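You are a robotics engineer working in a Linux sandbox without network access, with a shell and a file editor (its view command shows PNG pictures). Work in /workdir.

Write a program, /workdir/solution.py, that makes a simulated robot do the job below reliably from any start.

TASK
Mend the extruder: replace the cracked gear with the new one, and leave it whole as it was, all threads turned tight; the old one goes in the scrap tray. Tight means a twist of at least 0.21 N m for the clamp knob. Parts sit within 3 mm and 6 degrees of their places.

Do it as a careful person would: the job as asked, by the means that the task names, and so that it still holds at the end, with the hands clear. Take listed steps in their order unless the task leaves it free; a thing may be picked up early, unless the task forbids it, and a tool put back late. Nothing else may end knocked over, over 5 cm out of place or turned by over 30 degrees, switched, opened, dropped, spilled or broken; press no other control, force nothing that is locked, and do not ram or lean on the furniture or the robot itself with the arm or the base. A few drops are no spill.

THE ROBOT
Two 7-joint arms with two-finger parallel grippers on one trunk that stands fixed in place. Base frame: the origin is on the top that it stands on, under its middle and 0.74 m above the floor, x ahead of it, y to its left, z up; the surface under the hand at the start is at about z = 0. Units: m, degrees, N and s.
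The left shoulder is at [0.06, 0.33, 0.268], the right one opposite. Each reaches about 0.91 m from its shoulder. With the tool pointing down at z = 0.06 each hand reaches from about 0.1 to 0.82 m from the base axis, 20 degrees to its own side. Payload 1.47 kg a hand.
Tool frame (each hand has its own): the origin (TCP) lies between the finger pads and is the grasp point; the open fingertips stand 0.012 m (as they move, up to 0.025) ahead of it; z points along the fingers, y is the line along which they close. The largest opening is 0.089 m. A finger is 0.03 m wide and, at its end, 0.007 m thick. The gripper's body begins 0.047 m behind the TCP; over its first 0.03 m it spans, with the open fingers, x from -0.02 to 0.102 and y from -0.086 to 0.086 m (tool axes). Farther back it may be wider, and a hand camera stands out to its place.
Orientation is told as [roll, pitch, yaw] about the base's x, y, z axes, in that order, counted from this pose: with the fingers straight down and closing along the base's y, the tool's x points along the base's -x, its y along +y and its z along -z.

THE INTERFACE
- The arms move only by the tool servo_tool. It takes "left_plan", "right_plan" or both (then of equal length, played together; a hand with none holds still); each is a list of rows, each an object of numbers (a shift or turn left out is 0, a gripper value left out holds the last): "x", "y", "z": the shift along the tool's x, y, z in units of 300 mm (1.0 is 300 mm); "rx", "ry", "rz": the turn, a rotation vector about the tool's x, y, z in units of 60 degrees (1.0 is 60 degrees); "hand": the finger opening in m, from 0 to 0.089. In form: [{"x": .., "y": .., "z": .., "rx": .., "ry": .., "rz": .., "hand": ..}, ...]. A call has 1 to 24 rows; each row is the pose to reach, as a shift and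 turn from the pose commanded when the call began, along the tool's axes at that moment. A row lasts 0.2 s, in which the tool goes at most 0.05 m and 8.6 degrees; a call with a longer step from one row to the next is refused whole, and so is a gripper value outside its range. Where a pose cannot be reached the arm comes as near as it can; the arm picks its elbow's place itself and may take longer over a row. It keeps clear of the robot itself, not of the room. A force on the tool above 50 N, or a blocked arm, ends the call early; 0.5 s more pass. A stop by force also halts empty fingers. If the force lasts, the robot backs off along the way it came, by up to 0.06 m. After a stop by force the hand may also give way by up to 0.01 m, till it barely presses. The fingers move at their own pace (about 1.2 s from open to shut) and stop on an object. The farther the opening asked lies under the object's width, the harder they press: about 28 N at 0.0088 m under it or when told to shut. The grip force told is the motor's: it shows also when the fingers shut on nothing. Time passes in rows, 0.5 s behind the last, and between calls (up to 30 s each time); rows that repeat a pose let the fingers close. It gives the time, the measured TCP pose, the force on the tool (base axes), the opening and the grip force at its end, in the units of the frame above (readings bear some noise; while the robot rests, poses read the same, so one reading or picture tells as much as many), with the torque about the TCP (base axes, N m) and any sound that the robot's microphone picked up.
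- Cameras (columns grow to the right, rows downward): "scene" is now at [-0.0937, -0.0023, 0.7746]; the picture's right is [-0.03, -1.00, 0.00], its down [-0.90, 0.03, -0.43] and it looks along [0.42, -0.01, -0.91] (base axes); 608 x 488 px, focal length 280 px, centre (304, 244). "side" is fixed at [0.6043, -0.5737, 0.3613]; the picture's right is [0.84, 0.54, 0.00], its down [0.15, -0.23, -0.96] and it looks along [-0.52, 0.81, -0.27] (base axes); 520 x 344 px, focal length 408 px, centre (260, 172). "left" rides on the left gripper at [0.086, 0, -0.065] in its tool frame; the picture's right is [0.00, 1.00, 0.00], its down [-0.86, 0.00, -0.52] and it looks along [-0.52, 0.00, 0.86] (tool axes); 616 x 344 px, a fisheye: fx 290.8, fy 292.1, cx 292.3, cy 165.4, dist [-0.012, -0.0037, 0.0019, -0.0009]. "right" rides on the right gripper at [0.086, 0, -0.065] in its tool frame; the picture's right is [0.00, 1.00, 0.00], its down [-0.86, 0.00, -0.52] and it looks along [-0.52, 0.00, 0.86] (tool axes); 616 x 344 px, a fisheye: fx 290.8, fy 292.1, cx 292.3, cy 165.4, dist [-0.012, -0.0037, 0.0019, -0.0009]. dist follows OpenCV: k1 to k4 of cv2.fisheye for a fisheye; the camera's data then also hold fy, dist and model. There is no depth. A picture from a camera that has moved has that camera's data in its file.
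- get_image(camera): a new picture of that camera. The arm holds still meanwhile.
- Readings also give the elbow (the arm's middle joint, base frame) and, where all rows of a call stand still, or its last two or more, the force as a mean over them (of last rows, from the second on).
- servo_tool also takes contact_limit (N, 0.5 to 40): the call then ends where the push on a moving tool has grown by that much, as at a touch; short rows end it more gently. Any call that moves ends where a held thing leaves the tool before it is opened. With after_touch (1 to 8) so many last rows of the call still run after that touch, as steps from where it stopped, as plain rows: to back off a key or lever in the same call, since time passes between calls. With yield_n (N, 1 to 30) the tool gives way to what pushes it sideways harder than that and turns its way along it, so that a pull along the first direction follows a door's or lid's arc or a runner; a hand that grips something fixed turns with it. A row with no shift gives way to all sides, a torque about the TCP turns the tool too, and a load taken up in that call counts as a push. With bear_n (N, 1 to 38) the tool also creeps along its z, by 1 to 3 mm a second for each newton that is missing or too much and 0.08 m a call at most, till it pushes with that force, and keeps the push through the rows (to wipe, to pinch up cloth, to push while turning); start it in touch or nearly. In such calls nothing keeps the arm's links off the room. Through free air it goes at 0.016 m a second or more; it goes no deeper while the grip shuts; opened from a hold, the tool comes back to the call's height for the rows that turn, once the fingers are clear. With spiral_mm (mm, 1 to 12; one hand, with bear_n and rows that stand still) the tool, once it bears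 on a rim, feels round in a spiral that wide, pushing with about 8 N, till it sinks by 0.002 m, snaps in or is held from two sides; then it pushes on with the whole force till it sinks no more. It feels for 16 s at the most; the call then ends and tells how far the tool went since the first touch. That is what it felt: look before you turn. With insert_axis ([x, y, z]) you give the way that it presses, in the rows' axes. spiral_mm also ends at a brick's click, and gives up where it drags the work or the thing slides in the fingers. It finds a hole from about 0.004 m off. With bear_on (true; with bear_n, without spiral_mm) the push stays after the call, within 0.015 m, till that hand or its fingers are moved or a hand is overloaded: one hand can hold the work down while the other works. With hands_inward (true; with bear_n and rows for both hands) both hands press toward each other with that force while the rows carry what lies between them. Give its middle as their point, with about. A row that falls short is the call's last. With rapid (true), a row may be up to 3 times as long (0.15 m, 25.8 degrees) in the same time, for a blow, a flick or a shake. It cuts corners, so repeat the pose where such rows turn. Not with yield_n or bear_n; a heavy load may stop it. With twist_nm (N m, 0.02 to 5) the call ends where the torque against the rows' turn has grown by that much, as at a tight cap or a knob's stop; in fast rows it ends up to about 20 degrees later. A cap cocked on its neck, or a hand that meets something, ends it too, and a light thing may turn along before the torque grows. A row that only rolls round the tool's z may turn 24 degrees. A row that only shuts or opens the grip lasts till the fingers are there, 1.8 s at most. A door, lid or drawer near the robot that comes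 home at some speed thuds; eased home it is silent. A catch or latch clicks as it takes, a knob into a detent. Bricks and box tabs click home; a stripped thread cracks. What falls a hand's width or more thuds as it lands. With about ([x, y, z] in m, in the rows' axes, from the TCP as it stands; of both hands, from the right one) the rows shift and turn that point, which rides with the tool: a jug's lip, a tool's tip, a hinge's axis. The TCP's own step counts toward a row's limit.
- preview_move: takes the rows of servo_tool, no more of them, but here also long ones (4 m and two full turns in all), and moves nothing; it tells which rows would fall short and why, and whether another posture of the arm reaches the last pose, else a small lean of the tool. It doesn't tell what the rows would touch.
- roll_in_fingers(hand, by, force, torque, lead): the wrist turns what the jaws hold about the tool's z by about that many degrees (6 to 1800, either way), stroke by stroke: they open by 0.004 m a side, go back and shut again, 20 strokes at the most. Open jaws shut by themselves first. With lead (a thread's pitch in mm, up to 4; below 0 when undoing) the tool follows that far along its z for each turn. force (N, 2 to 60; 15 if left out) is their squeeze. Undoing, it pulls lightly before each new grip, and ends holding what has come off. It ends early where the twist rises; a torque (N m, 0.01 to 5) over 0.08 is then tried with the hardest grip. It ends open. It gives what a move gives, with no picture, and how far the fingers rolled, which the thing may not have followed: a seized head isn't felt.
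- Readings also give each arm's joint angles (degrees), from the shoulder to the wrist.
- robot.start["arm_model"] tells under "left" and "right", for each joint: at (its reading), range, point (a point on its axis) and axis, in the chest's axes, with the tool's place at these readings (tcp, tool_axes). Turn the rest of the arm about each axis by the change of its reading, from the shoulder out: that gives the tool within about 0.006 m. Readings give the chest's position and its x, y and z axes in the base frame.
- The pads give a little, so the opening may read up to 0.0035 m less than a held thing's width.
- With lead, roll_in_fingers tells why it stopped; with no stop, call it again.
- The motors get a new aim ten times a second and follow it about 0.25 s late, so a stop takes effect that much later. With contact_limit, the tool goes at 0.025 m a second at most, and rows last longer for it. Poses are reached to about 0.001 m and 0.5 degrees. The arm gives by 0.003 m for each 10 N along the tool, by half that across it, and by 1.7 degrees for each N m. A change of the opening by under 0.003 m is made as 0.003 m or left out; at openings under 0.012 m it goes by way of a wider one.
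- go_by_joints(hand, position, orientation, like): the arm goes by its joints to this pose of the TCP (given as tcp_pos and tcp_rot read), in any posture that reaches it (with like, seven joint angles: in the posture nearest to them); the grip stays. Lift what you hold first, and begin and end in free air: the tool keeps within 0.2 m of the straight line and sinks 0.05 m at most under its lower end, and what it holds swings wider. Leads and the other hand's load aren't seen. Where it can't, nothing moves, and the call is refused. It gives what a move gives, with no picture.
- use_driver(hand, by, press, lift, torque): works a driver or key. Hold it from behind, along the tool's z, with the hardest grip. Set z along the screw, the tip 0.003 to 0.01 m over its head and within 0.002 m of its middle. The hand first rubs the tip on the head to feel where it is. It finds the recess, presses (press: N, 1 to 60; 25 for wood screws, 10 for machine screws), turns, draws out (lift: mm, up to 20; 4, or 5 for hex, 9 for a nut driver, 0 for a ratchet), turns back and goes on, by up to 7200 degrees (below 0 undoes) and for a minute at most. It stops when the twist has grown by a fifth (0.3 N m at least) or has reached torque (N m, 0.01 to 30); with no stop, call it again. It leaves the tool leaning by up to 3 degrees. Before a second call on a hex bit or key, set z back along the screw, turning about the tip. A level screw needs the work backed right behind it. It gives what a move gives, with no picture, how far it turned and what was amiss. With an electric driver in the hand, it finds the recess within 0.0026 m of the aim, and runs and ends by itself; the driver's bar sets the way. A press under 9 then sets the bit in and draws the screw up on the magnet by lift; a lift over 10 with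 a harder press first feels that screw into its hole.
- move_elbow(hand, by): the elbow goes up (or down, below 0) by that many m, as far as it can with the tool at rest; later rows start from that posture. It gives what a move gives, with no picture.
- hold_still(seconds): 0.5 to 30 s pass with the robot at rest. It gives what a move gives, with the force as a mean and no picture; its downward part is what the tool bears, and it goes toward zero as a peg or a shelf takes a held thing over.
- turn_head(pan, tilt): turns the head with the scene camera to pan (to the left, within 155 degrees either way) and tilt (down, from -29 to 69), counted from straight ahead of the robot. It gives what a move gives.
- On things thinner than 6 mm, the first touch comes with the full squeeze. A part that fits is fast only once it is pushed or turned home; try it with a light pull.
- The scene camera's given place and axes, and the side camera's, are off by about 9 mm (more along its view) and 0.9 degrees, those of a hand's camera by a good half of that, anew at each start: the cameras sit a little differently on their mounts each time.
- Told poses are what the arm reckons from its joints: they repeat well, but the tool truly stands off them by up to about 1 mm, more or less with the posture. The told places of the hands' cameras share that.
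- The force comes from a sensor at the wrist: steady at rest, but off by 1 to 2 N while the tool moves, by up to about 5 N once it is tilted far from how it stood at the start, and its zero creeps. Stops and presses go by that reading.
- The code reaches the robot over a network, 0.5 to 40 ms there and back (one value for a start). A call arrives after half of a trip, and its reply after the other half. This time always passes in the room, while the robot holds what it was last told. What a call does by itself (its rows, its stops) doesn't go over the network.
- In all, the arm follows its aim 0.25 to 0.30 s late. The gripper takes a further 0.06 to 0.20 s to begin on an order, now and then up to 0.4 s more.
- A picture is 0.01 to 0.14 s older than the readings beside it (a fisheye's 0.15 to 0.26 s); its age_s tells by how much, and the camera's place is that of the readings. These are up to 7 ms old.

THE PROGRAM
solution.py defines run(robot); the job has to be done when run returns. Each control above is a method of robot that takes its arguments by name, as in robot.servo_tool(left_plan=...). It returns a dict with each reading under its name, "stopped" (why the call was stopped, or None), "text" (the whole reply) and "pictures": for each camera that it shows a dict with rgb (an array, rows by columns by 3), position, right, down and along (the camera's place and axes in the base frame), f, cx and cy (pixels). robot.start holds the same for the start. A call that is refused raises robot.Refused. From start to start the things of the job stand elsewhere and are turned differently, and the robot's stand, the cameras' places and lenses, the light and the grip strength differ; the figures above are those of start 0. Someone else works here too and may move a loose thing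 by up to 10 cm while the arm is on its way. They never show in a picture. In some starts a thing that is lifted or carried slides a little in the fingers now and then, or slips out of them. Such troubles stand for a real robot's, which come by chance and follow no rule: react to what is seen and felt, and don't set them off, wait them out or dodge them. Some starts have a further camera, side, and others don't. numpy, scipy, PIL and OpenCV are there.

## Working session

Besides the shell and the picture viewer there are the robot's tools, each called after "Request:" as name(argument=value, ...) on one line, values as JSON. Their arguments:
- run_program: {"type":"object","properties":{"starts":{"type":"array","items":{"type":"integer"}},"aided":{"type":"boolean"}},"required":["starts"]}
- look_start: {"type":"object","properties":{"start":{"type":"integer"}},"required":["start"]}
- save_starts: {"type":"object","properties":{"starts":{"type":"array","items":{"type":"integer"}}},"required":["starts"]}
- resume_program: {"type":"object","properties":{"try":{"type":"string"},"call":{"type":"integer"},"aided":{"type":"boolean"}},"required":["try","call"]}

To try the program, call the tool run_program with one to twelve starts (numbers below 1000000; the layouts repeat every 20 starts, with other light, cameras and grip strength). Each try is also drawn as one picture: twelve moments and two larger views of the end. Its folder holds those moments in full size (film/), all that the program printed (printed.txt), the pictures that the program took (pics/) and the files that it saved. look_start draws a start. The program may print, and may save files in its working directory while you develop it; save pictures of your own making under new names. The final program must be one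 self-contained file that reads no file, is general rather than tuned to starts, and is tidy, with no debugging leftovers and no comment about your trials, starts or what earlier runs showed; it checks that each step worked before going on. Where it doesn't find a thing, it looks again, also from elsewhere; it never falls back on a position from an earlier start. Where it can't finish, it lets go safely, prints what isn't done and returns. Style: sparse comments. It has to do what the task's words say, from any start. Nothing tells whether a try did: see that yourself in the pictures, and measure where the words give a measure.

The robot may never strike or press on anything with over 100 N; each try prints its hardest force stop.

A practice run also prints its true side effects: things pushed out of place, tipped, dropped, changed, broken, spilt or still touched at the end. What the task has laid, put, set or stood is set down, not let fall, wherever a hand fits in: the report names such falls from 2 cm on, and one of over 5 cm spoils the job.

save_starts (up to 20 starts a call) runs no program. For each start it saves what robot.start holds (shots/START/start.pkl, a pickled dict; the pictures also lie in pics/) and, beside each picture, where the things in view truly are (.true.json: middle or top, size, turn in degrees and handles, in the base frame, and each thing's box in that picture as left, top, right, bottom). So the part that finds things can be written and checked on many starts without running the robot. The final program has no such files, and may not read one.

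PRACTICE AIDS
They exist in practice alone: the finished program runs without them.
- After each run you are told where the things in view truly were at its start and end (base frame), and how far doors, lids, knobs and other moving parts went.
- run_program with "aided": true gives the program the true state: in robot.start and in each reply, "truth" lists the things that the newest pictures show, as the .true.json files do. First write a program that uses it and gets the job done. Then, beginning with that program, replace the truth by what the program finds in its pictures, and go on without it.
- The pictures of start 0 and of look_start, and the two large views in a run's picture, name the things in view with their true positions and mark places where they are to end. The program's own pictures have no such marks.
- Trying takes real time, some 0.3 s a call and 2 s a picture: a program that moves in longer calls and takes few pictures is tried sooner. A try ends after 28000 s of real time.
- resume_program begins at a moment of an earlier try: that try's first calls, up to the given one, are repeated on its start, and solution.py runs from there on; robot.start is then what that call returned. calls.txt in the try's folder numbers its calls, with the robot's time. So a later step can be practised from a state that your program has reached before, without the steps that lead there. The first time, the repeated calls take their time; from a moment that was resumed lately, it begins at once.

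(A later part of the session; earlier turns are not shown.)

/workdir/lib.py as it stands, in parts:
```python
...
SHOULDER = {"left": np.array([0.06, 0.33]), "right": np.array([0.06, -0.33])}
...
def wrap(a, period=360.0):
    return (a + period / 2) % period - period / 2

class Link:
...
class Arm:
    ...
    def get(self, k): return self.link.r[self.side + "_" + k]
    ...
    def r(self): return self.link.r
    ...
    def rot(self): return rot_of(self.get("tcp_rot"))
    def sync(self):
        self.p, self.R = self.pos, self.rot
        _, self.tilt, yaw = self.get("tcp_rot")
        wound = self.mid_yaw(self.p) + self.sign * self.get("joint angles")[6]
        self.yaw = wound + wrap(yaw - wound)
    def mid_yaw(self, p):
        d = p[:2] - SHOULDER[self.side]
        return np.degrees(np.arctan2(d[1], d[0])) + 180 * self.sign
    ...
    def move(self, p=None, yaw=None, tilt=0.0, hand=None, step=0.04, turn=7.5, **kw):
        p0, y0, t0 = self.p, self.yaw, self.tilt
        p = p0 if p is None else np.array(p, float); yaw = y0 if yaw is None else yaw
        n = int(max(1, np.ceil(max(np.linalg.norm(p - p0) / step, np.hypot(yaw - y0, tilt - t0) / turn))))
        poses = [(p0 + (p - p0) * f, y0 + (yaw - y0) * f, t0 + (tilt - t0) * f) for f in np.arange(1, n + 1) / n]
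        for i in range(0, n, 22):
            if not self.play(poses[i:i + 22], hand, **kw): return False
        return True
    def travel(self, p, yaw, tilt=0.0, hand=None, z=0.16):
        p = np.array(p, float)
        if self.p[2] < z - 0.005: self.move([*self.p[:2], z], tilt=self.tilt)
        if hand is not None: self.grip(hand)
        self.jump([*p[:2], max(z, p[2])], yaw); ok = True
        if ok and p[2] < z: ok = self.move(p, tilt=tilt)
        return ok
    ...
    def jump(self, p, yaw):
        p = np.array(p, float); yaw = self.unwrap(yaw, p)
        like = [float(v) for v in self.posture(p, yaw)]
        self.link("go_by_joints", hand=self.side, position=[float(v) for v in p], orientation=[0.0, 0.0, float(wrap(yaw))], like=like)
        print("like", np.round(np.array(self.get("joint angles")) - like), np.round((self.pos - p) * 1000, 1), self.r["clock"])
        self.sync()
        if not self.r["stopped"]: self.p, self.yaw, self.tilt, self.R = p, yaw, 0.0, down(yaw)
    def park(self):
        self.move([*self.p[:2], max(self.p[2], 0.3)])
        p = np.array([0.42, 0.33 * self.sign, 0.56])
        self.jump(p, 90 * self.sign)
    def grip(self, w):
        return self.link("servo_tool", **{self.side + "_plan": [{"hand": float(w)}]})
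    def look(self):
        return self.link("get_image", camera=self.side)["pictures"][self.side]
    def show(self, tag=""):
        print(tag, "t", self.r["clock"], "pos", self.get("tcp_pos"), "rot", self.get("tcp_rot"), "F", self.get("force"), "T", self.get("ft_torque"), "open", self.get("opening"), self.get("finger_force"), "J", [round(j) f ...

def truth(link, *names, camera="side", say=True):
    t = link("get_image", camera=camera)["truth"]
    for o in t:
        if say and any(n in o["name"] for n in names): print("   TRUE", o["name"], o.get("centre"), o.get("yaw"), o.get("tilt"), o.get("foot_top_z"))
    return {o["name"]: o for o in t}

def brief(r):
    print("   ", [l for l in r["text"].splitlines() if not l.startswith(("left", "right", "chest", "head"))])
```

```bash
cd /workdir; d=$(ls -d runs/* | tail -1); tail -1 $d/calls.txt; cat $d/printed.txt | sed 's/ E \[.*stop/ stop/' | cut -c1-190 | head -66
```

```text
161 221.1 s get_image
like [-0.  0.  0. -0.  0.  0. -0.] [ 0.4 -0.1  0.2] 2.8
park t 2.8 pos [0.4204, -0.3301, 0.5602] rot [-0.2, 0.2, -89.9] F [0.2, 0.4, 0.0] T [-0.06, 0.02, 0.0] open 0.0889 0.0 J [0, -4, 0, 63, 0, 121, -90] stop 
like [ 0.  0. -0. -0. -0.  0.  0.] [-0.4 -0.3 -0.3] 6.3
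at knob t 7.9 pos [0.2702, 0.0181, 0.1191] rot [0.0, 0.1, 3.9] F [0.3, -0.2, -0.1] T [0.02, 0.03, 0.01] open 0.0402 0.0 J [56, -8, 0, 145, 0, 43, -120] stop 
grip t 9.2 pos [0.2701, 0.0181, 0.1201] rot [0.0, 0.1, 3.9] F [0.4, -0.7, -0.1] T [-0.16, 0.0, 0.07] open 0.03 25.4 J [56, -8, 0, 145, 0, 43, -120] stop 
loosen t 10.0 pos [0.2701, 0.0181, 0.1201] rot [0.0, 0.1, 4.7] F [0.5, -0.3, 0.2] T [0.12, -0.01, -0.14] open 0.03 24.9 J [56, -8, 0, 145, 0, 43, -119] stop 
loosen t 10.8 pos [0.2701, 0.0181, 0.1201] rot [0.0, 0.1, 5.8] F [0.3, -0.9, -0.2] T [0.09, 0.03, -0.14] open 0.03 25.1 J [56, -8, 0, 145, 0, 43, -118] stop 
loosen t 11.5 pos [0.2701, 0.0181, 0.1201] rot [0.0, 0.0, 6.8] F [-0.3, 0.7, 0.6] T [-0.17, 0.0, -0.04] open 0.03 25.4 J [56, -8, 0, 145, 0, 43, -117] stop 
loosen t 12.3 pos [0.2701, 0.0181, 0.1201] rot [0.1, 0.0, 7.9] F [0.1, -0.8, -0.2] T [0.08, 0.08, -0.09] open 0.03 24.7 J [56, -8, 0, 145, 0, 43, -116] stop 
loosen t 13.1 pos [0.2701, 0.0181, 0.1201] rot [0.1, 0.1, 9.0] F [-0.1, -0.2, -0.1] T [-0.12, 0.07, -0.08] open 0.03 25.3 J [56, -8, 0, 145, 0, 43, -115] stop 
loosen t 13.8 pos [0.2701, 0.0181, 0.1201] rot [0.0, 0.1, 9.9] F [-0.3, 0.1, 0.8] T [0.13, 0.01, -0.08] open 0.03 24.5 J [56, -8, 0, 145, 0, 43, -114] stop 
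turned t 16.8 pos [0.2699, 0.0179, 0.1208] rot [-0.1, 0.0, -115.8] F [-0.9, 1.1, 2.7] T [0.01, 0.02, -0.03] open 0.03 25.0 J [34, -9, 22, 145, 5, 43, 116] stop 
pulled t 18.3 pos [0.2699, 0.0179, 0.1208] rot [0.0, 0.0, -116.1] F [0.0, 0.1, -0.4] T [-0.03, 0.02, 0.03] open 0.03 25.1 J [34, -9, 22, 145, 5, 43, 116] stopped in row 5 (left hand): the fo
grip t 24.5 pos [0.27, 0.0179, 0.1199] rot [0.0, 0.1, 4.3] F [-0.2, 1.1, 0.0] T [0.02, 0.04, -0.02] open 0.03 24.8 J [51, -8, 5, 145, 1, 43, -121] stop 
turned t 27.5 pos [0.2701, 0.0181, 0.1209] rot [-0.1, 0.1, -115.7] F [0.2, 0.2, 0.6] T [0.02, 0.04, 0.01] open 0.03 24.6 J [34, -9, 22, 145, 5, 43, 117] stop 
pulled t 28.7 pos [0.2701, 0.0181, 0.1209] rot [-0.1, 0.1, -115.8] F [0.3, -0.2, -0.2] T [0.04, 0.04, 0.02] open 0.03 25.2 J [34, -9, 22, 145, 5, 43, 117] stopped in row 3 (left hand): the f
grip t 35.1 pos [0.2704, 0.0182, 0.1211] rot [-0.2, -0.1, 3.8] F [0.2, 1.2, 0.3] T [0.02, -0.01, 0.0] open 0.03 25.0 J [52, -8, 4, 146, 1, 43, -121] stop 
turned t 38.1 pos [0.2697, 0.0178, 0.1219] rot [0.1, -0.2, -116.1] F [0.3, -0.5, -0.1] T [0.11, 0.11, 0.03] open 0.03 24.2 J [34, -9, 22, 145, 5, 43, 116] stop 
pulled t 39.3 pos [0.2698, 0.0179, 0.1219] rot [-0.1, -0.3, -116.2] F [0.5, -0.3, -0.4] T [0.01, 0.1, 0.02] open 0.03 24.7 J [34, -9, 22, 145, 5, 43, 116] stopped in row 3 (left hand): the f
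grip t 45.3 pos [0.2699, 0.0181, 0.1215] rot [0.1, -0.4, 4.0] F [-0.1, 1.9, 0.2] T [0.05, 0.03, 0.01] open 0.03 25.6 J [52, -8, 4, 145, 0, 43, -120] stop 
turned t 49.1 pos [0.2699, 0.018, 0.1224] rot [-0.1, 0.1, -115.9] F [0.4, -0.6, -0.1] T [-0.01, 0.04, 0.04] open 0.03 25.4 J [33, -9, 23, 145, 5, 44, 116] stop 
pulled t 50.2 pos [0.2699, 0.018, 0.1224] rot [-0.1, 0.1, -115.9] F [-0.1, 0.4, -0.1] T [0.01, 0.06, 0.03] open 0.03 25.6 J [33, -9, 23, 145, 5, 44, 116] stopped in row 3 (left hand): the fo
grip t 57.5 pos [0.2697, 0.0182, 0.1218] rot [-0.2, -0.2, 3.9] F [0.2, 0.2, 0.2] T [0.02, 0.02, -0.03] open 0.03 24.5 J [52, -9, 5, 146, 1, 43, -121] stop 
turned t 61.3 pos [0.2702, 0.018, 0.1227] rot [0.0, 0.1, -116.0] F [0.5, -0.6, -1.1] T [0.0, -0.01, 0.02] open 0.03 24.6 J [33, -9, 23, 145, 5, 44, 116] stop 
pulled t 62.5 pos [0.2701, 0.018, 0.1227] rot [0.0, 0.1, -116.0] F [-0.3, 0.5, -0.2] T [0.01, 0.0, 0.03] open 0.0296 24.1 J [33, -9, 23, 145, 5, 44, 116] stopped in row 3 (left hand): the fo
grip t 69.7 pos [0.2701, 0.0182, 0.1233] rot [-0.3, 0.0, 3.7] F [0.0, 1.8, 0.0] T [0.06, 0.02, -0.03] open 0.03 25.1 J [51, -9, 5, 145, 1, 43, -121] stop 
turned t 72.7 pos [0.2699, 0.018, 0.124] rot [0.1, -0.1, -115.9] F [-0.1, -0.3, 0.3] T [0.03, 0.06, -0.02] open 0.03 25.2 J [33, -10, 23, 145, 5, 44, 116] stop 
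pulled t 74.0 pos [0.2699, 0.018, 0.124] rot [0.1, -0.1, -116.0] F [0.0, 0.0, -0.1] T [0.01, 0.04, 0.03] open 0.03 25.0 J [33, -9, 23, 145, 5, 44, 116] stopped in row 4 (left hand): the forc
grip t 80.2 pos [0.2704, 0.0182, 0.1245] rot [0.0, -0.1, 3.5] F [0.0, -0.5, 0.0] T [0.02, 0.02, 0.0] open 0.03 25.7 J [51, -9, 5, 145, 1, 44, -121] stop 
turned t 83.2 pos [0.2698, 0.0175, 0.1253] rot [-0.1, 0.0, -116.1] F [-0.7, -0.5, -0.3] T [0.04, 0.03, -0.01] open 0.03 25.8 J [33, -9, 23, 145, 5, 44, 116] stop 
pulled t 84.5 pos [0.2698, 0.0175, 0.1253] rot [-0.1, 0.0, -116.2] F [-0.1, 0.2, -0.3] T [0.01, 0.03, 0.04] open 0.03 26.0 J [33, -9, 23, 145, 5, 44, 116] stopped in row 4 (left hand): the f
grip t 90.5 pos [0.2705, 0.0183, 0.1251] rot [-0.1, 0.0, 3.9] F [0.0, -1.4, 0.1] T [0.05, 0.01, -0.04] open 0.03 24.8 J [51, -9, 4, 145, 1, 44, -121] stop 
turned t 93.5 pos [0.2699, 0.0177, 0.1259] rot [-0.1, 0.1, -115.8] F [-3.3, -2.0, 0.5] T [0.04, 0.23, -0.02] open 0.03 24.8 J [32, -10, 24, 145, 6, 44, 116] stop 
pulled t 94.5 pos [0.2699, 0.0177, 0.126] rot [0.0, 0.1, -115.8] F [-0.2, -0.3, -0.3] T [0.01, 0.08, -0.03] open 0.03 25.0 J [32, -10, 24, 145, 6, 44, 116] stopped in row 3 (left hand): the 
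grip t 101.0 pos [0.2703, 0.0183, 0.126] rot [-0.2, 0.0, 3.5] F [0.3, -1.8, -0.1] T [-0.01, 0.04, -0.03] open 0.03 25.0 J [51, -9, 5, 145, 1, 44, -122] stop 
turned t 103.9 pos [0.2697, 0.0176, 0.1267] rot [0.0, 0.2, -115.9] F [-0.3, -1.0, -0.3] T [0.07, 0.29, 0.01] open 0.03 25.2 J [32, -10, 24, 145, 6, 44, 116] stop 
pulled t 105.2 pos [0.2697, 0.0176, 0.1267] rot [-0.1, 0.2, -116.1] F [-0.1, -0.2, -0.3] T [0.02, 0.07, -0.01] open 0.03 24.3 J [32, -10, 24, 145, 6, 44, 116] stopped in row 4 (left hand): t
grip t 111.5 pos [0.2709, 0.0182, 0.1272] rot [-0.3, -0.2, 3.6] F [0.6, -2.8, -0.2] T [0.01, 0.04, 0.01] open 0.03 25.9 J [51, -9, 4, 145, 1, 44, -121] stop 
turned t 114.5 pos [0.27, 0.0175, 0.1276] rot [0.0, -0.4, -115.9] F [-2.7, -2.2, -0.2] T [-0.04, 0.1, 0.01] open 0.03 25.9 J [32, -10, 24, 145, 6, 44, 115] stop 
pulled t 116.1 pos [0.2701, 0.0189, 0.1319] rot [0.1, -0.2, -116.2] F [0.3, 0.0, -0.5] T [-0.01, 0.04, 0.0] open 0.03 25.8 J [32, -11, 24, 145, 6, 45, 115] stop 
   TRUE clamp knob [0.271, 0.02, 0.111] 150.0 0 [0.104, 0.119]
like [-3.  0.  3.  0. -1. -0.  1.] [ 0.  -0.1  0.2] 120.7
down t 124.3 pos [0.38, -0.0825, 0.0277] rot [-0.1, 0.0, 90.2] F [0.4, 0.0, 0.4] T [-0.01, 0.02, 0.01] open 0.03 25.7 J [51, 27, 1, 116, -1, 36, -37] stopped in row 9 (left hand): the force 
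like [-1. -0.  2.  0.  0. -0. -1.] [-0.2  0.  -0.1] 129.5
guard t 132.7 pos [0.2698, 0.039, 0.1037] rot [-0.1, 0.1, 90.2] F [0.2, 0.2, 0.2] T [0.0, 0.02, 0.01] open 0.0519 22.5 J [52, -9, 2, 150, 0, 39, -36] stop 
lift t 135.3 pos [0.2701, 0.0391, 0.1345] rot [-0.1, 0.1, 90.2] F [0.3, -0.1, -0.8] T [0.03, 0.02, 0.0] open 0.0519 22.6 J [52, -13, 2, 148, 1, 46, -36] stop 
like [ 4. -0. -4.  0. -0. -0.  0.] [-1.1  0.1 -0.4] 137.9
down t 142.4 pos [0.3899, 0.0374, 0.0227] rot [0.0, 0.0, 90.2] F [0.1, 0.1, 0.5] T [0.01, 0.02, 0.01] open 0.0519 22.0 J [40, 16, 2, 135, -1, 28, -48] stopped in row 9 (left hand): the force
like [-2.  0.  1.  0.  0. -0. -1.] [ 0.8  0.7 -0.1] 148.3
gear t 152.4 pos [0.27, 0.0181, 0.0967] rot [0.0, 0.1, 90.0] F [0.2, 0.0, -0.1] T [0.01, 0.04, 0.01] open 0.0226 24.6 J [54, -5, 2, 147, 0, 38, -34] stop 
lift t 156.0 pos [0.27, 0.018, 0.1422] rot [0.0, 0.1, 90.0] F [0.0, 0.0, -0.3] T [-0.01, 0.01, 0.0] open 0.0226 25.0 J [54, -11, 2, 144, 1, 47, -34] stop 
like [ 0.  0. -1.  0. -0. -0.  0.] [0.5 0.2 0.1] 158.3
tray t 158.3 pos [0.2805, 0.2302, 0.1601] rot [0.0, 0.1, 90.0] F [0.2, -0.1, -0.1] T [0.02, 0.03, 0.0] open 0.0226 24.9 J [25, -45, -1, 165, 0, 60, -65] stop 
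down t 161.8 pos [0.2804, 0.2298, 0.0412] rot [0.0, 0.1, 90.0] F [0.1, 0.1, 0.4] T [-0.01, 0.02, 0.02] open 0.0226 25.1 J [25, -21, -1, 175, -1, 26, -65] stopped in row 9 (left hand): the fo
like [ 0.  0. -0. -0.  0.  0. -0.] [1.5 0.5 0.5] 167.9
over gear t 167.9 pos [0.2115, -0.1845, 0.1605] rot [0.0, 0.1, 0.1] F [0.2, -0.2, -0.1] T [0.03, 0.02, 0.01] open 0.0402 0.0 J [74, 16, 0, 108, 0, 56, -106] stop 
new gear t 172.6 pos [0.2099, -0.1849, 0.0374] rot [0.0, 0.1, 0.1] F [0.2, 0.1, 0.1] T [0.0, 0.03, 0.02] open 0.0226 25.3 J [72, 28, 1, 113, -1, 39, -106] stop 
like [-2. -0.  2.  0.  1. -0. -1.] [0.2 0.  0.2] 176.2
   TRUE new gear [0.27, 0.018, 0.134] -129.0 0 [0.123, 0.146]
   TRUE gear guard [0.39, 0.038, 0.004] -90.0 0 [0.0, 0.008]
   TRUE clamp knob [0.38, -0.083, 0.007] -4.0 0 [0.0, 0.014]
   TRUE cracked gear [0.28, 0.229, 0.016] -82.0 0 [0.004, 0.027]
in t 181.1 pos [0.2702, 0.0181, 0.0973] rot [0.1, 0.1, 90.2] F [0.0, 0.0, 0.8] T [0.02, 0.01, 0.01] open 0.0226 25.1 J [54, -5, 2, 147, 0, 38, -34] stopped in row 18 (left hand): the force o
   TRUE new gear [0.27, 0.018, 0.072] -128.0 0 [0.06, 0.083]
mesh t 183.7 pos [0.2704, 0.0171, 0.0967] rot [-0.2, 0.0, 106.0] F [-0.9, 0.0, 3.9] T [0.02, 0.04, -0.08] open 0.0226 25.0 J [53, -5, 3, 147, 0, 38, -18] stop 
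    ['clock: 183.7']
```

```bash
cd /workdir; python3 - <<'EOF'
s=open('lib.py').read()
s=s.replace(''', "J", [round(j) for j in self.get("joint angles")], "E", self.get("elbow"), "stop", (self.r["stopped"] or "")[:60])''',''', (self.r["stopped"] or "")[-70:] if "row's line" not in (self.r["stopped"] or "") else self.r["stopped"][:75])''')
s=s.replace('''        print("like", np.round(np.array(self.get("joint angles")) - like), np.round((self.pos - p) * 1000, 1), self.r["clock"])\n''','')
open('lib.py','w').write(s)
EOF
cat > t.py <<'EOF'

def run(robot):
    link = Link(robot)
    k = np.array([0.27, 0.018, 0.099])
    a, b = Arm(link, "left"), Arm(link, "right")
    mid = a.mid_yaw(k)
    z = a.p[2]
    a.move([k[0], k[1], z], mid - 120, turn=12, bear_n=5); a.show("first"); truth(link, "knob")
    z = a.p[2]
    free = a.move([k[0], k[1], z + 0.005], step=0.001, contact_limit=8); a.show("pulled"); truth(link, "knob")
    z = a.p[2]
    for i in range(12):
        a.grip(0.04)
        a.move([k[0], k[1], z], mid + 120, turn=20)
        a.grip(0.0)
        z -= 0.00125 * 240 / 360
        ok = a.move([k[0], k[1], z], mid - 120, turn=12, twist_nm=0.12); a.show("turned"); truth(link, "knob")
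        if not ok: break
    for i in range(3):
        a.move(yaw=a.yaw - 20, turn=1, twist_nm=0.1 + 0.1 * i); a.show("tight"); brief(a.r); truth(link, "knob")
EOF
cat lib.py t.py > solution.py
```

```text
(no output)
```

Request:
resume_program(try="012_start0", call=161, aided=true)

```text
start 0: the program ran to its end; ended at 317 s after 50 calls; force stops 0; side effects: ex nut is still touched; picture: runs/013_start0/film.png
truly, at the start (base frame, m): new gear middle [0.21, -0.185, 0.012], turned 141.0 degrees; gear guard middle [0.27, 0.039, 0.088], turned -90.0 degrees; clamp knob middle [0.27, 0.018, 0.099], turned -90.0 degrees; cracked gear middle [0.27, 0.018, 0.072], turned -82.0 degrees; scrap top [0.28, 0.23, 0.004], turned -90.0 degrees; scrap tray middle [0.28, 0.23, 0.014], turned -90.0 degrees; wireless module middle [0.325, -0.31, 0.007], turned -84.0 degrees; stepper driver middle [0.26, -0.315, 0.012], turned 90.0 degrees; stepper driver middle [0.32, -0.375, 0.012], turned -78.0 degrees; stepper driver middle [0.2, -0.315, 0.012], turned 0.0 degrees; stepper driver middle [0.26, -0.375, 0.012], turned -98.0 degrees
truly, at the end (base frame, m): new gear middle [0.27, 0.018, 0.072], turned -126.0 degrees; gear guard middle [0.27, 0.039, 0.088], turned -90.0 degrees; clamp knob middle [0.27, 0.018, 0.099], turned 152.0 degrees; cracked gear middle [0.28, 0.229, 0.016], turned -82.0 degrees; scrap top [0.28, 0.23, 0.004], turned -90.0 degrees; scrap tray middle [0.28, 0.23, 0.014], turned -90.0 degrees; stepper driver middle [0.26, -0.315, 0.012], turned 90.0 degrees; wireless module middle [0.325, -0.31, 0.007], turned -84.0 degrees; stepper driver middle [0.2, -0.315, 0.012], turned 0.0 degrees; stepper driver middle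 [0.26, -0.375, 0.012], turned -98.0 degrees; stepper driver middle [0.32, -0.375, 0.012], turned -78.0 degrees; stepper driver middle [0.2, -0.375, 0.012], turned -90.0 degrees
018, 0.1244] rot [0.4, 0.1, 3.8] F [3.6, -0.5, 0.1] T [0.17, 0.05, 0.04] open 0.0296 28.3 
   TRUE clamp knob [0.27, 0.018, 0.104] 147.0 0 [0.097, 0.111]
turned t 259.3 pos [0.2701, 0.0181, 0.1224] rot [0.1, 0.1, 3.8] F [1.3, -2.0, 0.0] T [-0.02, 0.0, 0.0] open 0.0296 28.1 
   TRUE clamp knob [0.27, 0.018, 0.103] -93.0 0 [0.096, 0.11]
turned t 270.6 pos [0.2702, 0.0182, 0.1223] rot [0.1, 0.2, 3.7] F [0.3, 0.1, -0.1] T [-0.01, 0.06, 0.0] open 0.0296 27.9 
   TRUE clamp knob [0.27, 0.018, 0.102] 27.0 0 [0.095, 0.109]
turned t 280.3 pos [0.2706, 0.0179, 0.1219] rot [0.2, -0.1, 3.7] F [3.2, 0.3, 0.0] T [0.12, 0.07, 0.01] open 0.0296 27.8 
   TRUE clamp knob [0.27, 0.018, 0.101] 147.0 0 [0.094, 0.109]
turned t 291.6 pos [0.2702, 0.0181, 0.1206] rot [0.0, 0.0, 4.0] F [1.0, -0.9, -0.2] T [-0.04, 0.03, 0.01] open 0.0296 27.8 
   TRUE clamp knob [0.27, 0.018, 0.101] -93.0 0 [0.094, 0.108]
turned t 301.6 pos [0.2704, 0.018, 0.12] rot [0.3, 0.0, 3.6] F [2.9, 2.4, 0.4] T [-0.06, 0.1, 0.04] open 0.0296 27.4 
   TRUE clamp knob [0.27, 0.018, 0.1] 26.0 0 [0.093, 0.107]
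turned t 311.9 pos [0.2698, 0.0182, 0.1193] rot [0.0, 0.2, 14.0] F [-0.4, 1.9, 2.3] T [0.1, 0.01, -0.11] open 0.0296 28.7 e grew by the amount asked; the commanded pose is now the measured one
   TRUE clamp knob [0.27, 0.018, 0.099] 157.0 0 [0.092, 0.106]
tight t 312.8 pos [0.2698, 0.0182, 0.1193] rot [0.0, 0.3, 13.5] F [1.6, -1.4, 0.0] T [-0.18, 0.08, -0.13] open 0.0296 27.9 e grew by the amount asked; the commanded pose is now the measured one
    ['clock: 312.8', 'stopped in row 3 (left hand): the torque grew by the amount asked; the commanded pose is now the measured one']
   TRUE clamp knob [0.27, 0.018, 0.099] 156.0 0 [0.092, 0.106]
tight t 313.9 pos [0.2698, 0.0182, 0.1193] rot [-0.1, 0.3, 13.1] F [-0.1, 1.9, 2.7] T [0.15, 0.09, -0.07] open 0.0296 28.3 e grew by the amount asked; the commanded pose is now the measured one
    ['clock: 313.9', 'stopped in row 3 (left hand): the torque grew by the amount asked; the commanded pose is now the measured one']
   TRUE clamp knob [0.27, 0.018, 0.099] 156.0 0 [0.092, 0.106]
tight t 316.6 pos [0.2699, 0.0183, 0.1192] rot [-0.2, 0.3, 8.5] F [1.4, -0.3, 0.0] T [-0.05, 0.04, -0.17] open 0.0296 27.9 e grew by the amount asked; the commanded pose is now the measured one
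    ['clock: 316.6', 'stopped in row 7 (left hand): the torque grew by the amount asked; the commanded pose is now the measured one']
   TRUE clamp knob [0.27, 0.018, 0.099] 152.0 0 [0.092, 0.106]
```

```bash
cd /workdir; tail -12 runs/013_start0/calls.txt | head -8; head -6 runs/013_start0/printed.txt; cat > t.py <<'EOF'

def run(robot):
    link = Link(robot)
    k = np.array([0.27, 0.018, 0.099])
    a, b = Arm(link, "left"), Arm(link, "right")
    z = a.p[2]
    a.grip(0.04); a.move([k[0], k[1], z], a.mid_yaw(k), turn=20)
    for tq in (0.15, 0.25, 0.35, 0.5, 0.7, 1.0, 1.5):
        link("roll_in_fingers", hand="left", by=90, force=30, lead=1.25, torque=tq); print(tq, end=" "); brief(a.r); a.show(); a.sync(); truth(link, "knob")
EOF
cat lib.py t.py > solution.py
```

```text
200 301.6 s get_image
201 302.8 s servo_tool
202 305.8 s servo_tool
203 307.1 s servo_tool
204 311.9 s servo_tool
205 311.9 s get_image
206 312.8 s servo_tool
207 312.8 s get_image
first t 225.6 pos [0.2705, 0.0181, 0.1257] rot [0.0, 0.2, 4.0] F [-1.4, 1.3, 4.9] T [0.07, 0.05, 0.04] open 0.0296 24.3 
   TRUE clamp knob [0.27, 0.018, 0.106] -93.0 0 [0.099, 0.113]
pulled t 227.6 pos [0.2703, 0.0182, 0.1258] rot [-0.1, -0.3, 4.0] F [0.5, -0.6, -0.1] T [-0.02, 0.05, 0.02] open 0.0296 24.9 stopped in row 6 (left hand): the force on the tool changed by as much as w
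   TRUE clamp knob [0.27, 0.018, 0.106] -93.0 0 [0.099, 0.113]
turned t 237.4 pos [0.2699, 0.0181, 0.1248] rot [0.2, -0.1, 4.0] F [0.7, 0.1, -0.2] T [-0.01, 0.06, 0.02] open 0.0296 28.7 
   TRUE clamp knob [0.27, 0.018, 0.105] 27.0 0 [0.098, 0.112]
```

Request:
resume_program(try="013_start0", call=205, aided=true)

```text
start 0: the program ran to its end; ended at 415 s after 16 calls; force stops 0; side effects: none; picture: runs/014_start0/film.png
truly, at the start (base frame, m): new gear middle [0.21, -0.185, 0.012], turned 141.0 degrees; gear guard middle [0.27, 0.039, 0.088], turned -90.0 degrees; clamp knob middle [0.27, 0.018, 0.099], turned -90.0 degrees; cracked gear middle [0.27, 0.018, 0.072], turned -82.0 degrees; scrap top [0.28, 0.23, 0.004], turned -90.0 degrees; scrap tray middle [0.28, 0.23, 0.014], turned -90.0 degrees; wireless module middle [0.325, -0.31, 0.007], turned -84.0 degrees; stepper driver middle [0.26, -0.315, 0.012], turned 90.0 degrees; stepper driver middle [0.32, -0.375, 0.012], turned -78.0 degrees; stepper driver middle [0.2, -0.315, 0.012], turned 0.0 degrees; stepper driver middle [0.26, -0.375, 0.012], turned -98.0 degrees
truly, at the end (base frame, m): new gear middle [0.27, 0.018, 0.072], turned -126.0 degrees; gear guard middle [0.27, 0.039, 0.088], turned -90.0 degrees; clamp knob middle [0.27, 0.018, 0.099], turned 134.0 degrees; cracked gear middle [0.28, 0.229, 0.016], turned -82.0 degrees; scrap top [0.28, 0.23, 0.004], turned -90.0 degrees; scrap tray middle [0.28, 0.23, 0.014], turned -90.0 degrees; stepper driver middle [0.26, -0.315, 0.012], turned 90.0 degrees; wireless module middle [0.325, -0.31, 0.007], turned -84.0 degrees; stepper driver middle [0.2, -0.315, 0.012], turned 0.0 degrees; stepper driver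 middle [0.26, -0.375, 0.012], turned -98.0 degrees; stepper driver middle [0.32, -0.375, 0.012], turned -78.0 degrees; stepper driver middle [0.2, -0.375, 0.012], turned -90.0 degrees
0.15     ['clock: 328.1', 'fingers rolled: 7.0', 'strokes: 2', 'stopped: the twist at the wrist rose to the torque asked for']
 t 328.1 pos [0.2702, 0.0182, 0.1189] rot [0.1, 0.2, 114.5] F [0.4, 0.0, 0.1] T [0.0, 0.05, 0.01] open 0.0449 0.1 the twist at the wrist rose to the torque asked for
   TRUE clamp knob [0.27, 0.018, 0.099] 150.0 0 [0.092, 0.106]
0.25     ['clock: 340.6', 'fingers rolled: 0.0', 'strokes: 2', 'stopped: the twist at the wrist rose to the torque asked for']
 t 340.6 pos [0.2701, 0.0178, 0.1188] rot [0.0, 0.3, 109.1] F [0.3, 0.0, 0.1] T [0.01, 0.03, 0.01] open 0.0449 0.0 the twist at the wrist rose to the torque asked for
   TRUE clamp knob [0.27, 0.018, 0.099] 147.0 0 [0.092, 0.106]
0.35     ['clock: 353.5', 'fingers rolled: 1.0', 'strokes: 2', 'stopped: the twist at the wrist rose to the torque asked for']
 t 353.5 pos [0.2702, 0.0177, 0.1186] rot [0.0, 0.3, 107.7] F [0.3, 0.0, 0.0] T [0.0, 0.04, 0.01] open 0.0449 0.0 the twist at the wrist rose to the torque asked for
   TRUE clamp knob [0.27, 0.018, 0.099] 146.0 0 [0.092, 0.106]
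0.5     ['clock: 362.6', 'fingers rolled: 90.0', 'strokes: 2']
 t 362.6 pos [0.2712, 0.0185, 0.1183] rot [-0.2, 0.1, 17.6] F [0.3, -0.1, 0.0] T [0.01, 0.03, 0.0] open 0.0449 0.1 
   TRUE clamp knob [0.27, 0.018, 0.099] 144.0 0 [0.092, 0.106]
0.7     ['clock: 378.7', 'fingers rolled: 90.0', 'strokes: 2']
 t 378.7 pos [0.27, 0.0178, 0.1177] rot [0.0, 0.0, -11.8] F [0.4, 0.0, -0.3] T [-0.01, 0.05, 0.01] open 0.0445 0.1 
   TRUE clamp knob [0.27, 0.018, 0.099] 143.0 0 [0.092, 0.106]
1.0     ['clock: 400.4', 'fingers rolled: 90.0', 'strokes: 2']
 t 400.4 pos [0.27, 0.0183, 0.1172] rot [-0.1, 0.2, 18.4] F [0.6, -0.2, -0.1] T [0.03, 0.09, 0.0] open 0.0445 0.1 
   TRUE clamp knob [0.27, 0.018, 0.099] 142.0 0 [0.092, 0.106]
1.5     ['clock: 415.1', 'fingers rolled: 90.0', 'strokes: 2']
 t 415.1 pos [0.2699, 0.018, 0.1168] rot [0.0, 0.2, -10.8] F [0.2, -0.2, -0.1] T [0.04, 0.01, -0.01] open 0.0445 0.2 
   TRUE clamp knob [0.27, 0.018, 0.099] 134.0 0 [0.092, 0.106]
```

```bash
cd /workdir; cat > t.py <<'EOF'

def run(robot):
    link = Link(robot)
    T = {o["name"]: o for o in robot.start["truth"]}
    k = np.array(T["clamp knob"]["centre"]); g = np.array(T["new gear"]["centre"])
    arms = {s: Arm(link, s) for s in SHOULDER}
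    side = min(arms, key=lambda s: abs(np.linalg.norm(g[:2] - SHOULDER[s]) - 0.47))
    a = arms[side]; b = arms["left" if side == "right" else "right"]
    b.park(); a.park()
    log = []
    def snap(tag):
        a.look(); r = dict(a.r); r["tag"] = tag; r["side"] = side; log.append(r)
        return {o["name"]: o for o in r["truth"]}
    snap("park")
    link("get_image", camera="scene")
    mid = a.mid_yaw(k)
    a.travel([k[0], k[1], 0.16], mid - 135)
    for i, (dy, z, w) in enumerate(((-135, 0.16, 0.089), (-90, 0.135, 0.07), (-45, 0.19, 0.052), (0, 0.135, 0.04), (45, 0.16, 0.03), (90, 0.19, 0.02), (135, 0.135, 0.089))):
        a.move([k[0], k[1], z], mid + dy, hand=w); a.grip(w); snap("knob")
    for dy, t in ((90, 30), (-90, 30)):
        yaw = mid + dy
        a.move([k[0], k[1], 0.17], yaw)
        a.move(k + [0.05 * np.cos(np.radians(yaw)), 0.05 * np.sin(np.radians(yaw)), 0.055], yaw, t); snap("knob")
    a.move([k[0], k[1], 0.18], yaw)
    away = (g - k)[:2] / np.linalg.norm((g - k)[:2]) + (g[:2] / np.linalg.norm(g[:2])) * (2 if np.linalg.norm(g[:2]) < 0.2 else 0)
    yaw = np.degrees(np.arctan2(away[1], away[0])) + 180
    m = a.mid_yaw(g); yaw = m + np.clip(wrap(yaw - m), -140, 140)
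    a.travel([g[0], g[1], 0.17], yaw, hand=0.04)
    t = snap("over")
    g2 = np.array(t["new gear"]["centre"]); print("gear", g, g2)
    a.move([g2[0], g2[1], 0.07]); g2 = np.array(snap("near")["new gear"]["centre"])
    a.move([g2[0], g2[1], 0.037], step=0.01); a.grip(0.0); a.show("grip")
    def rel(tag):
        o = snap(tag).get("new gear")
        print(tag, a.r["clock"], a.get("opening"), a.get("finger_force"), None if o is None else (np.round(a.rot.T @ (np.array(o["centre"]) - a.pos) * 1000), round(wrap(o["yaw"] - a.yaw)), o["tilt"], o["centre"]))
        if a.r["stopped"]: print(a.r["stopped"])
    rel("held")
    for i in range(3):
        a.move([g2[0], g2[1], 0.1]); brief(a.r) if a.r["stopped"] else 0; rel("held")
        a.move([g2[0], g2[1], 0.17]); brief(a.r) if a.r["stopped"] else 0
        a.jump([k[0] + 0.12, k[1], 0.17], 90 * a.sign); brief(a.r) if a.r["stopped"] else 0; rel("held")
        a.jump([g2[0], g2[1], 0.17], yaw); brief(a.r) if a.r["stopped"] else 0; rel("held")
        if a.get("opening") < 0.01: break
    t = truth(link, "gear", "tray", camera="scene")
    pickle.dump(log, open("log.pkl", "wb"))
EOF
cat lib.py t.py > solution.py
```

```text
(no output)
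```

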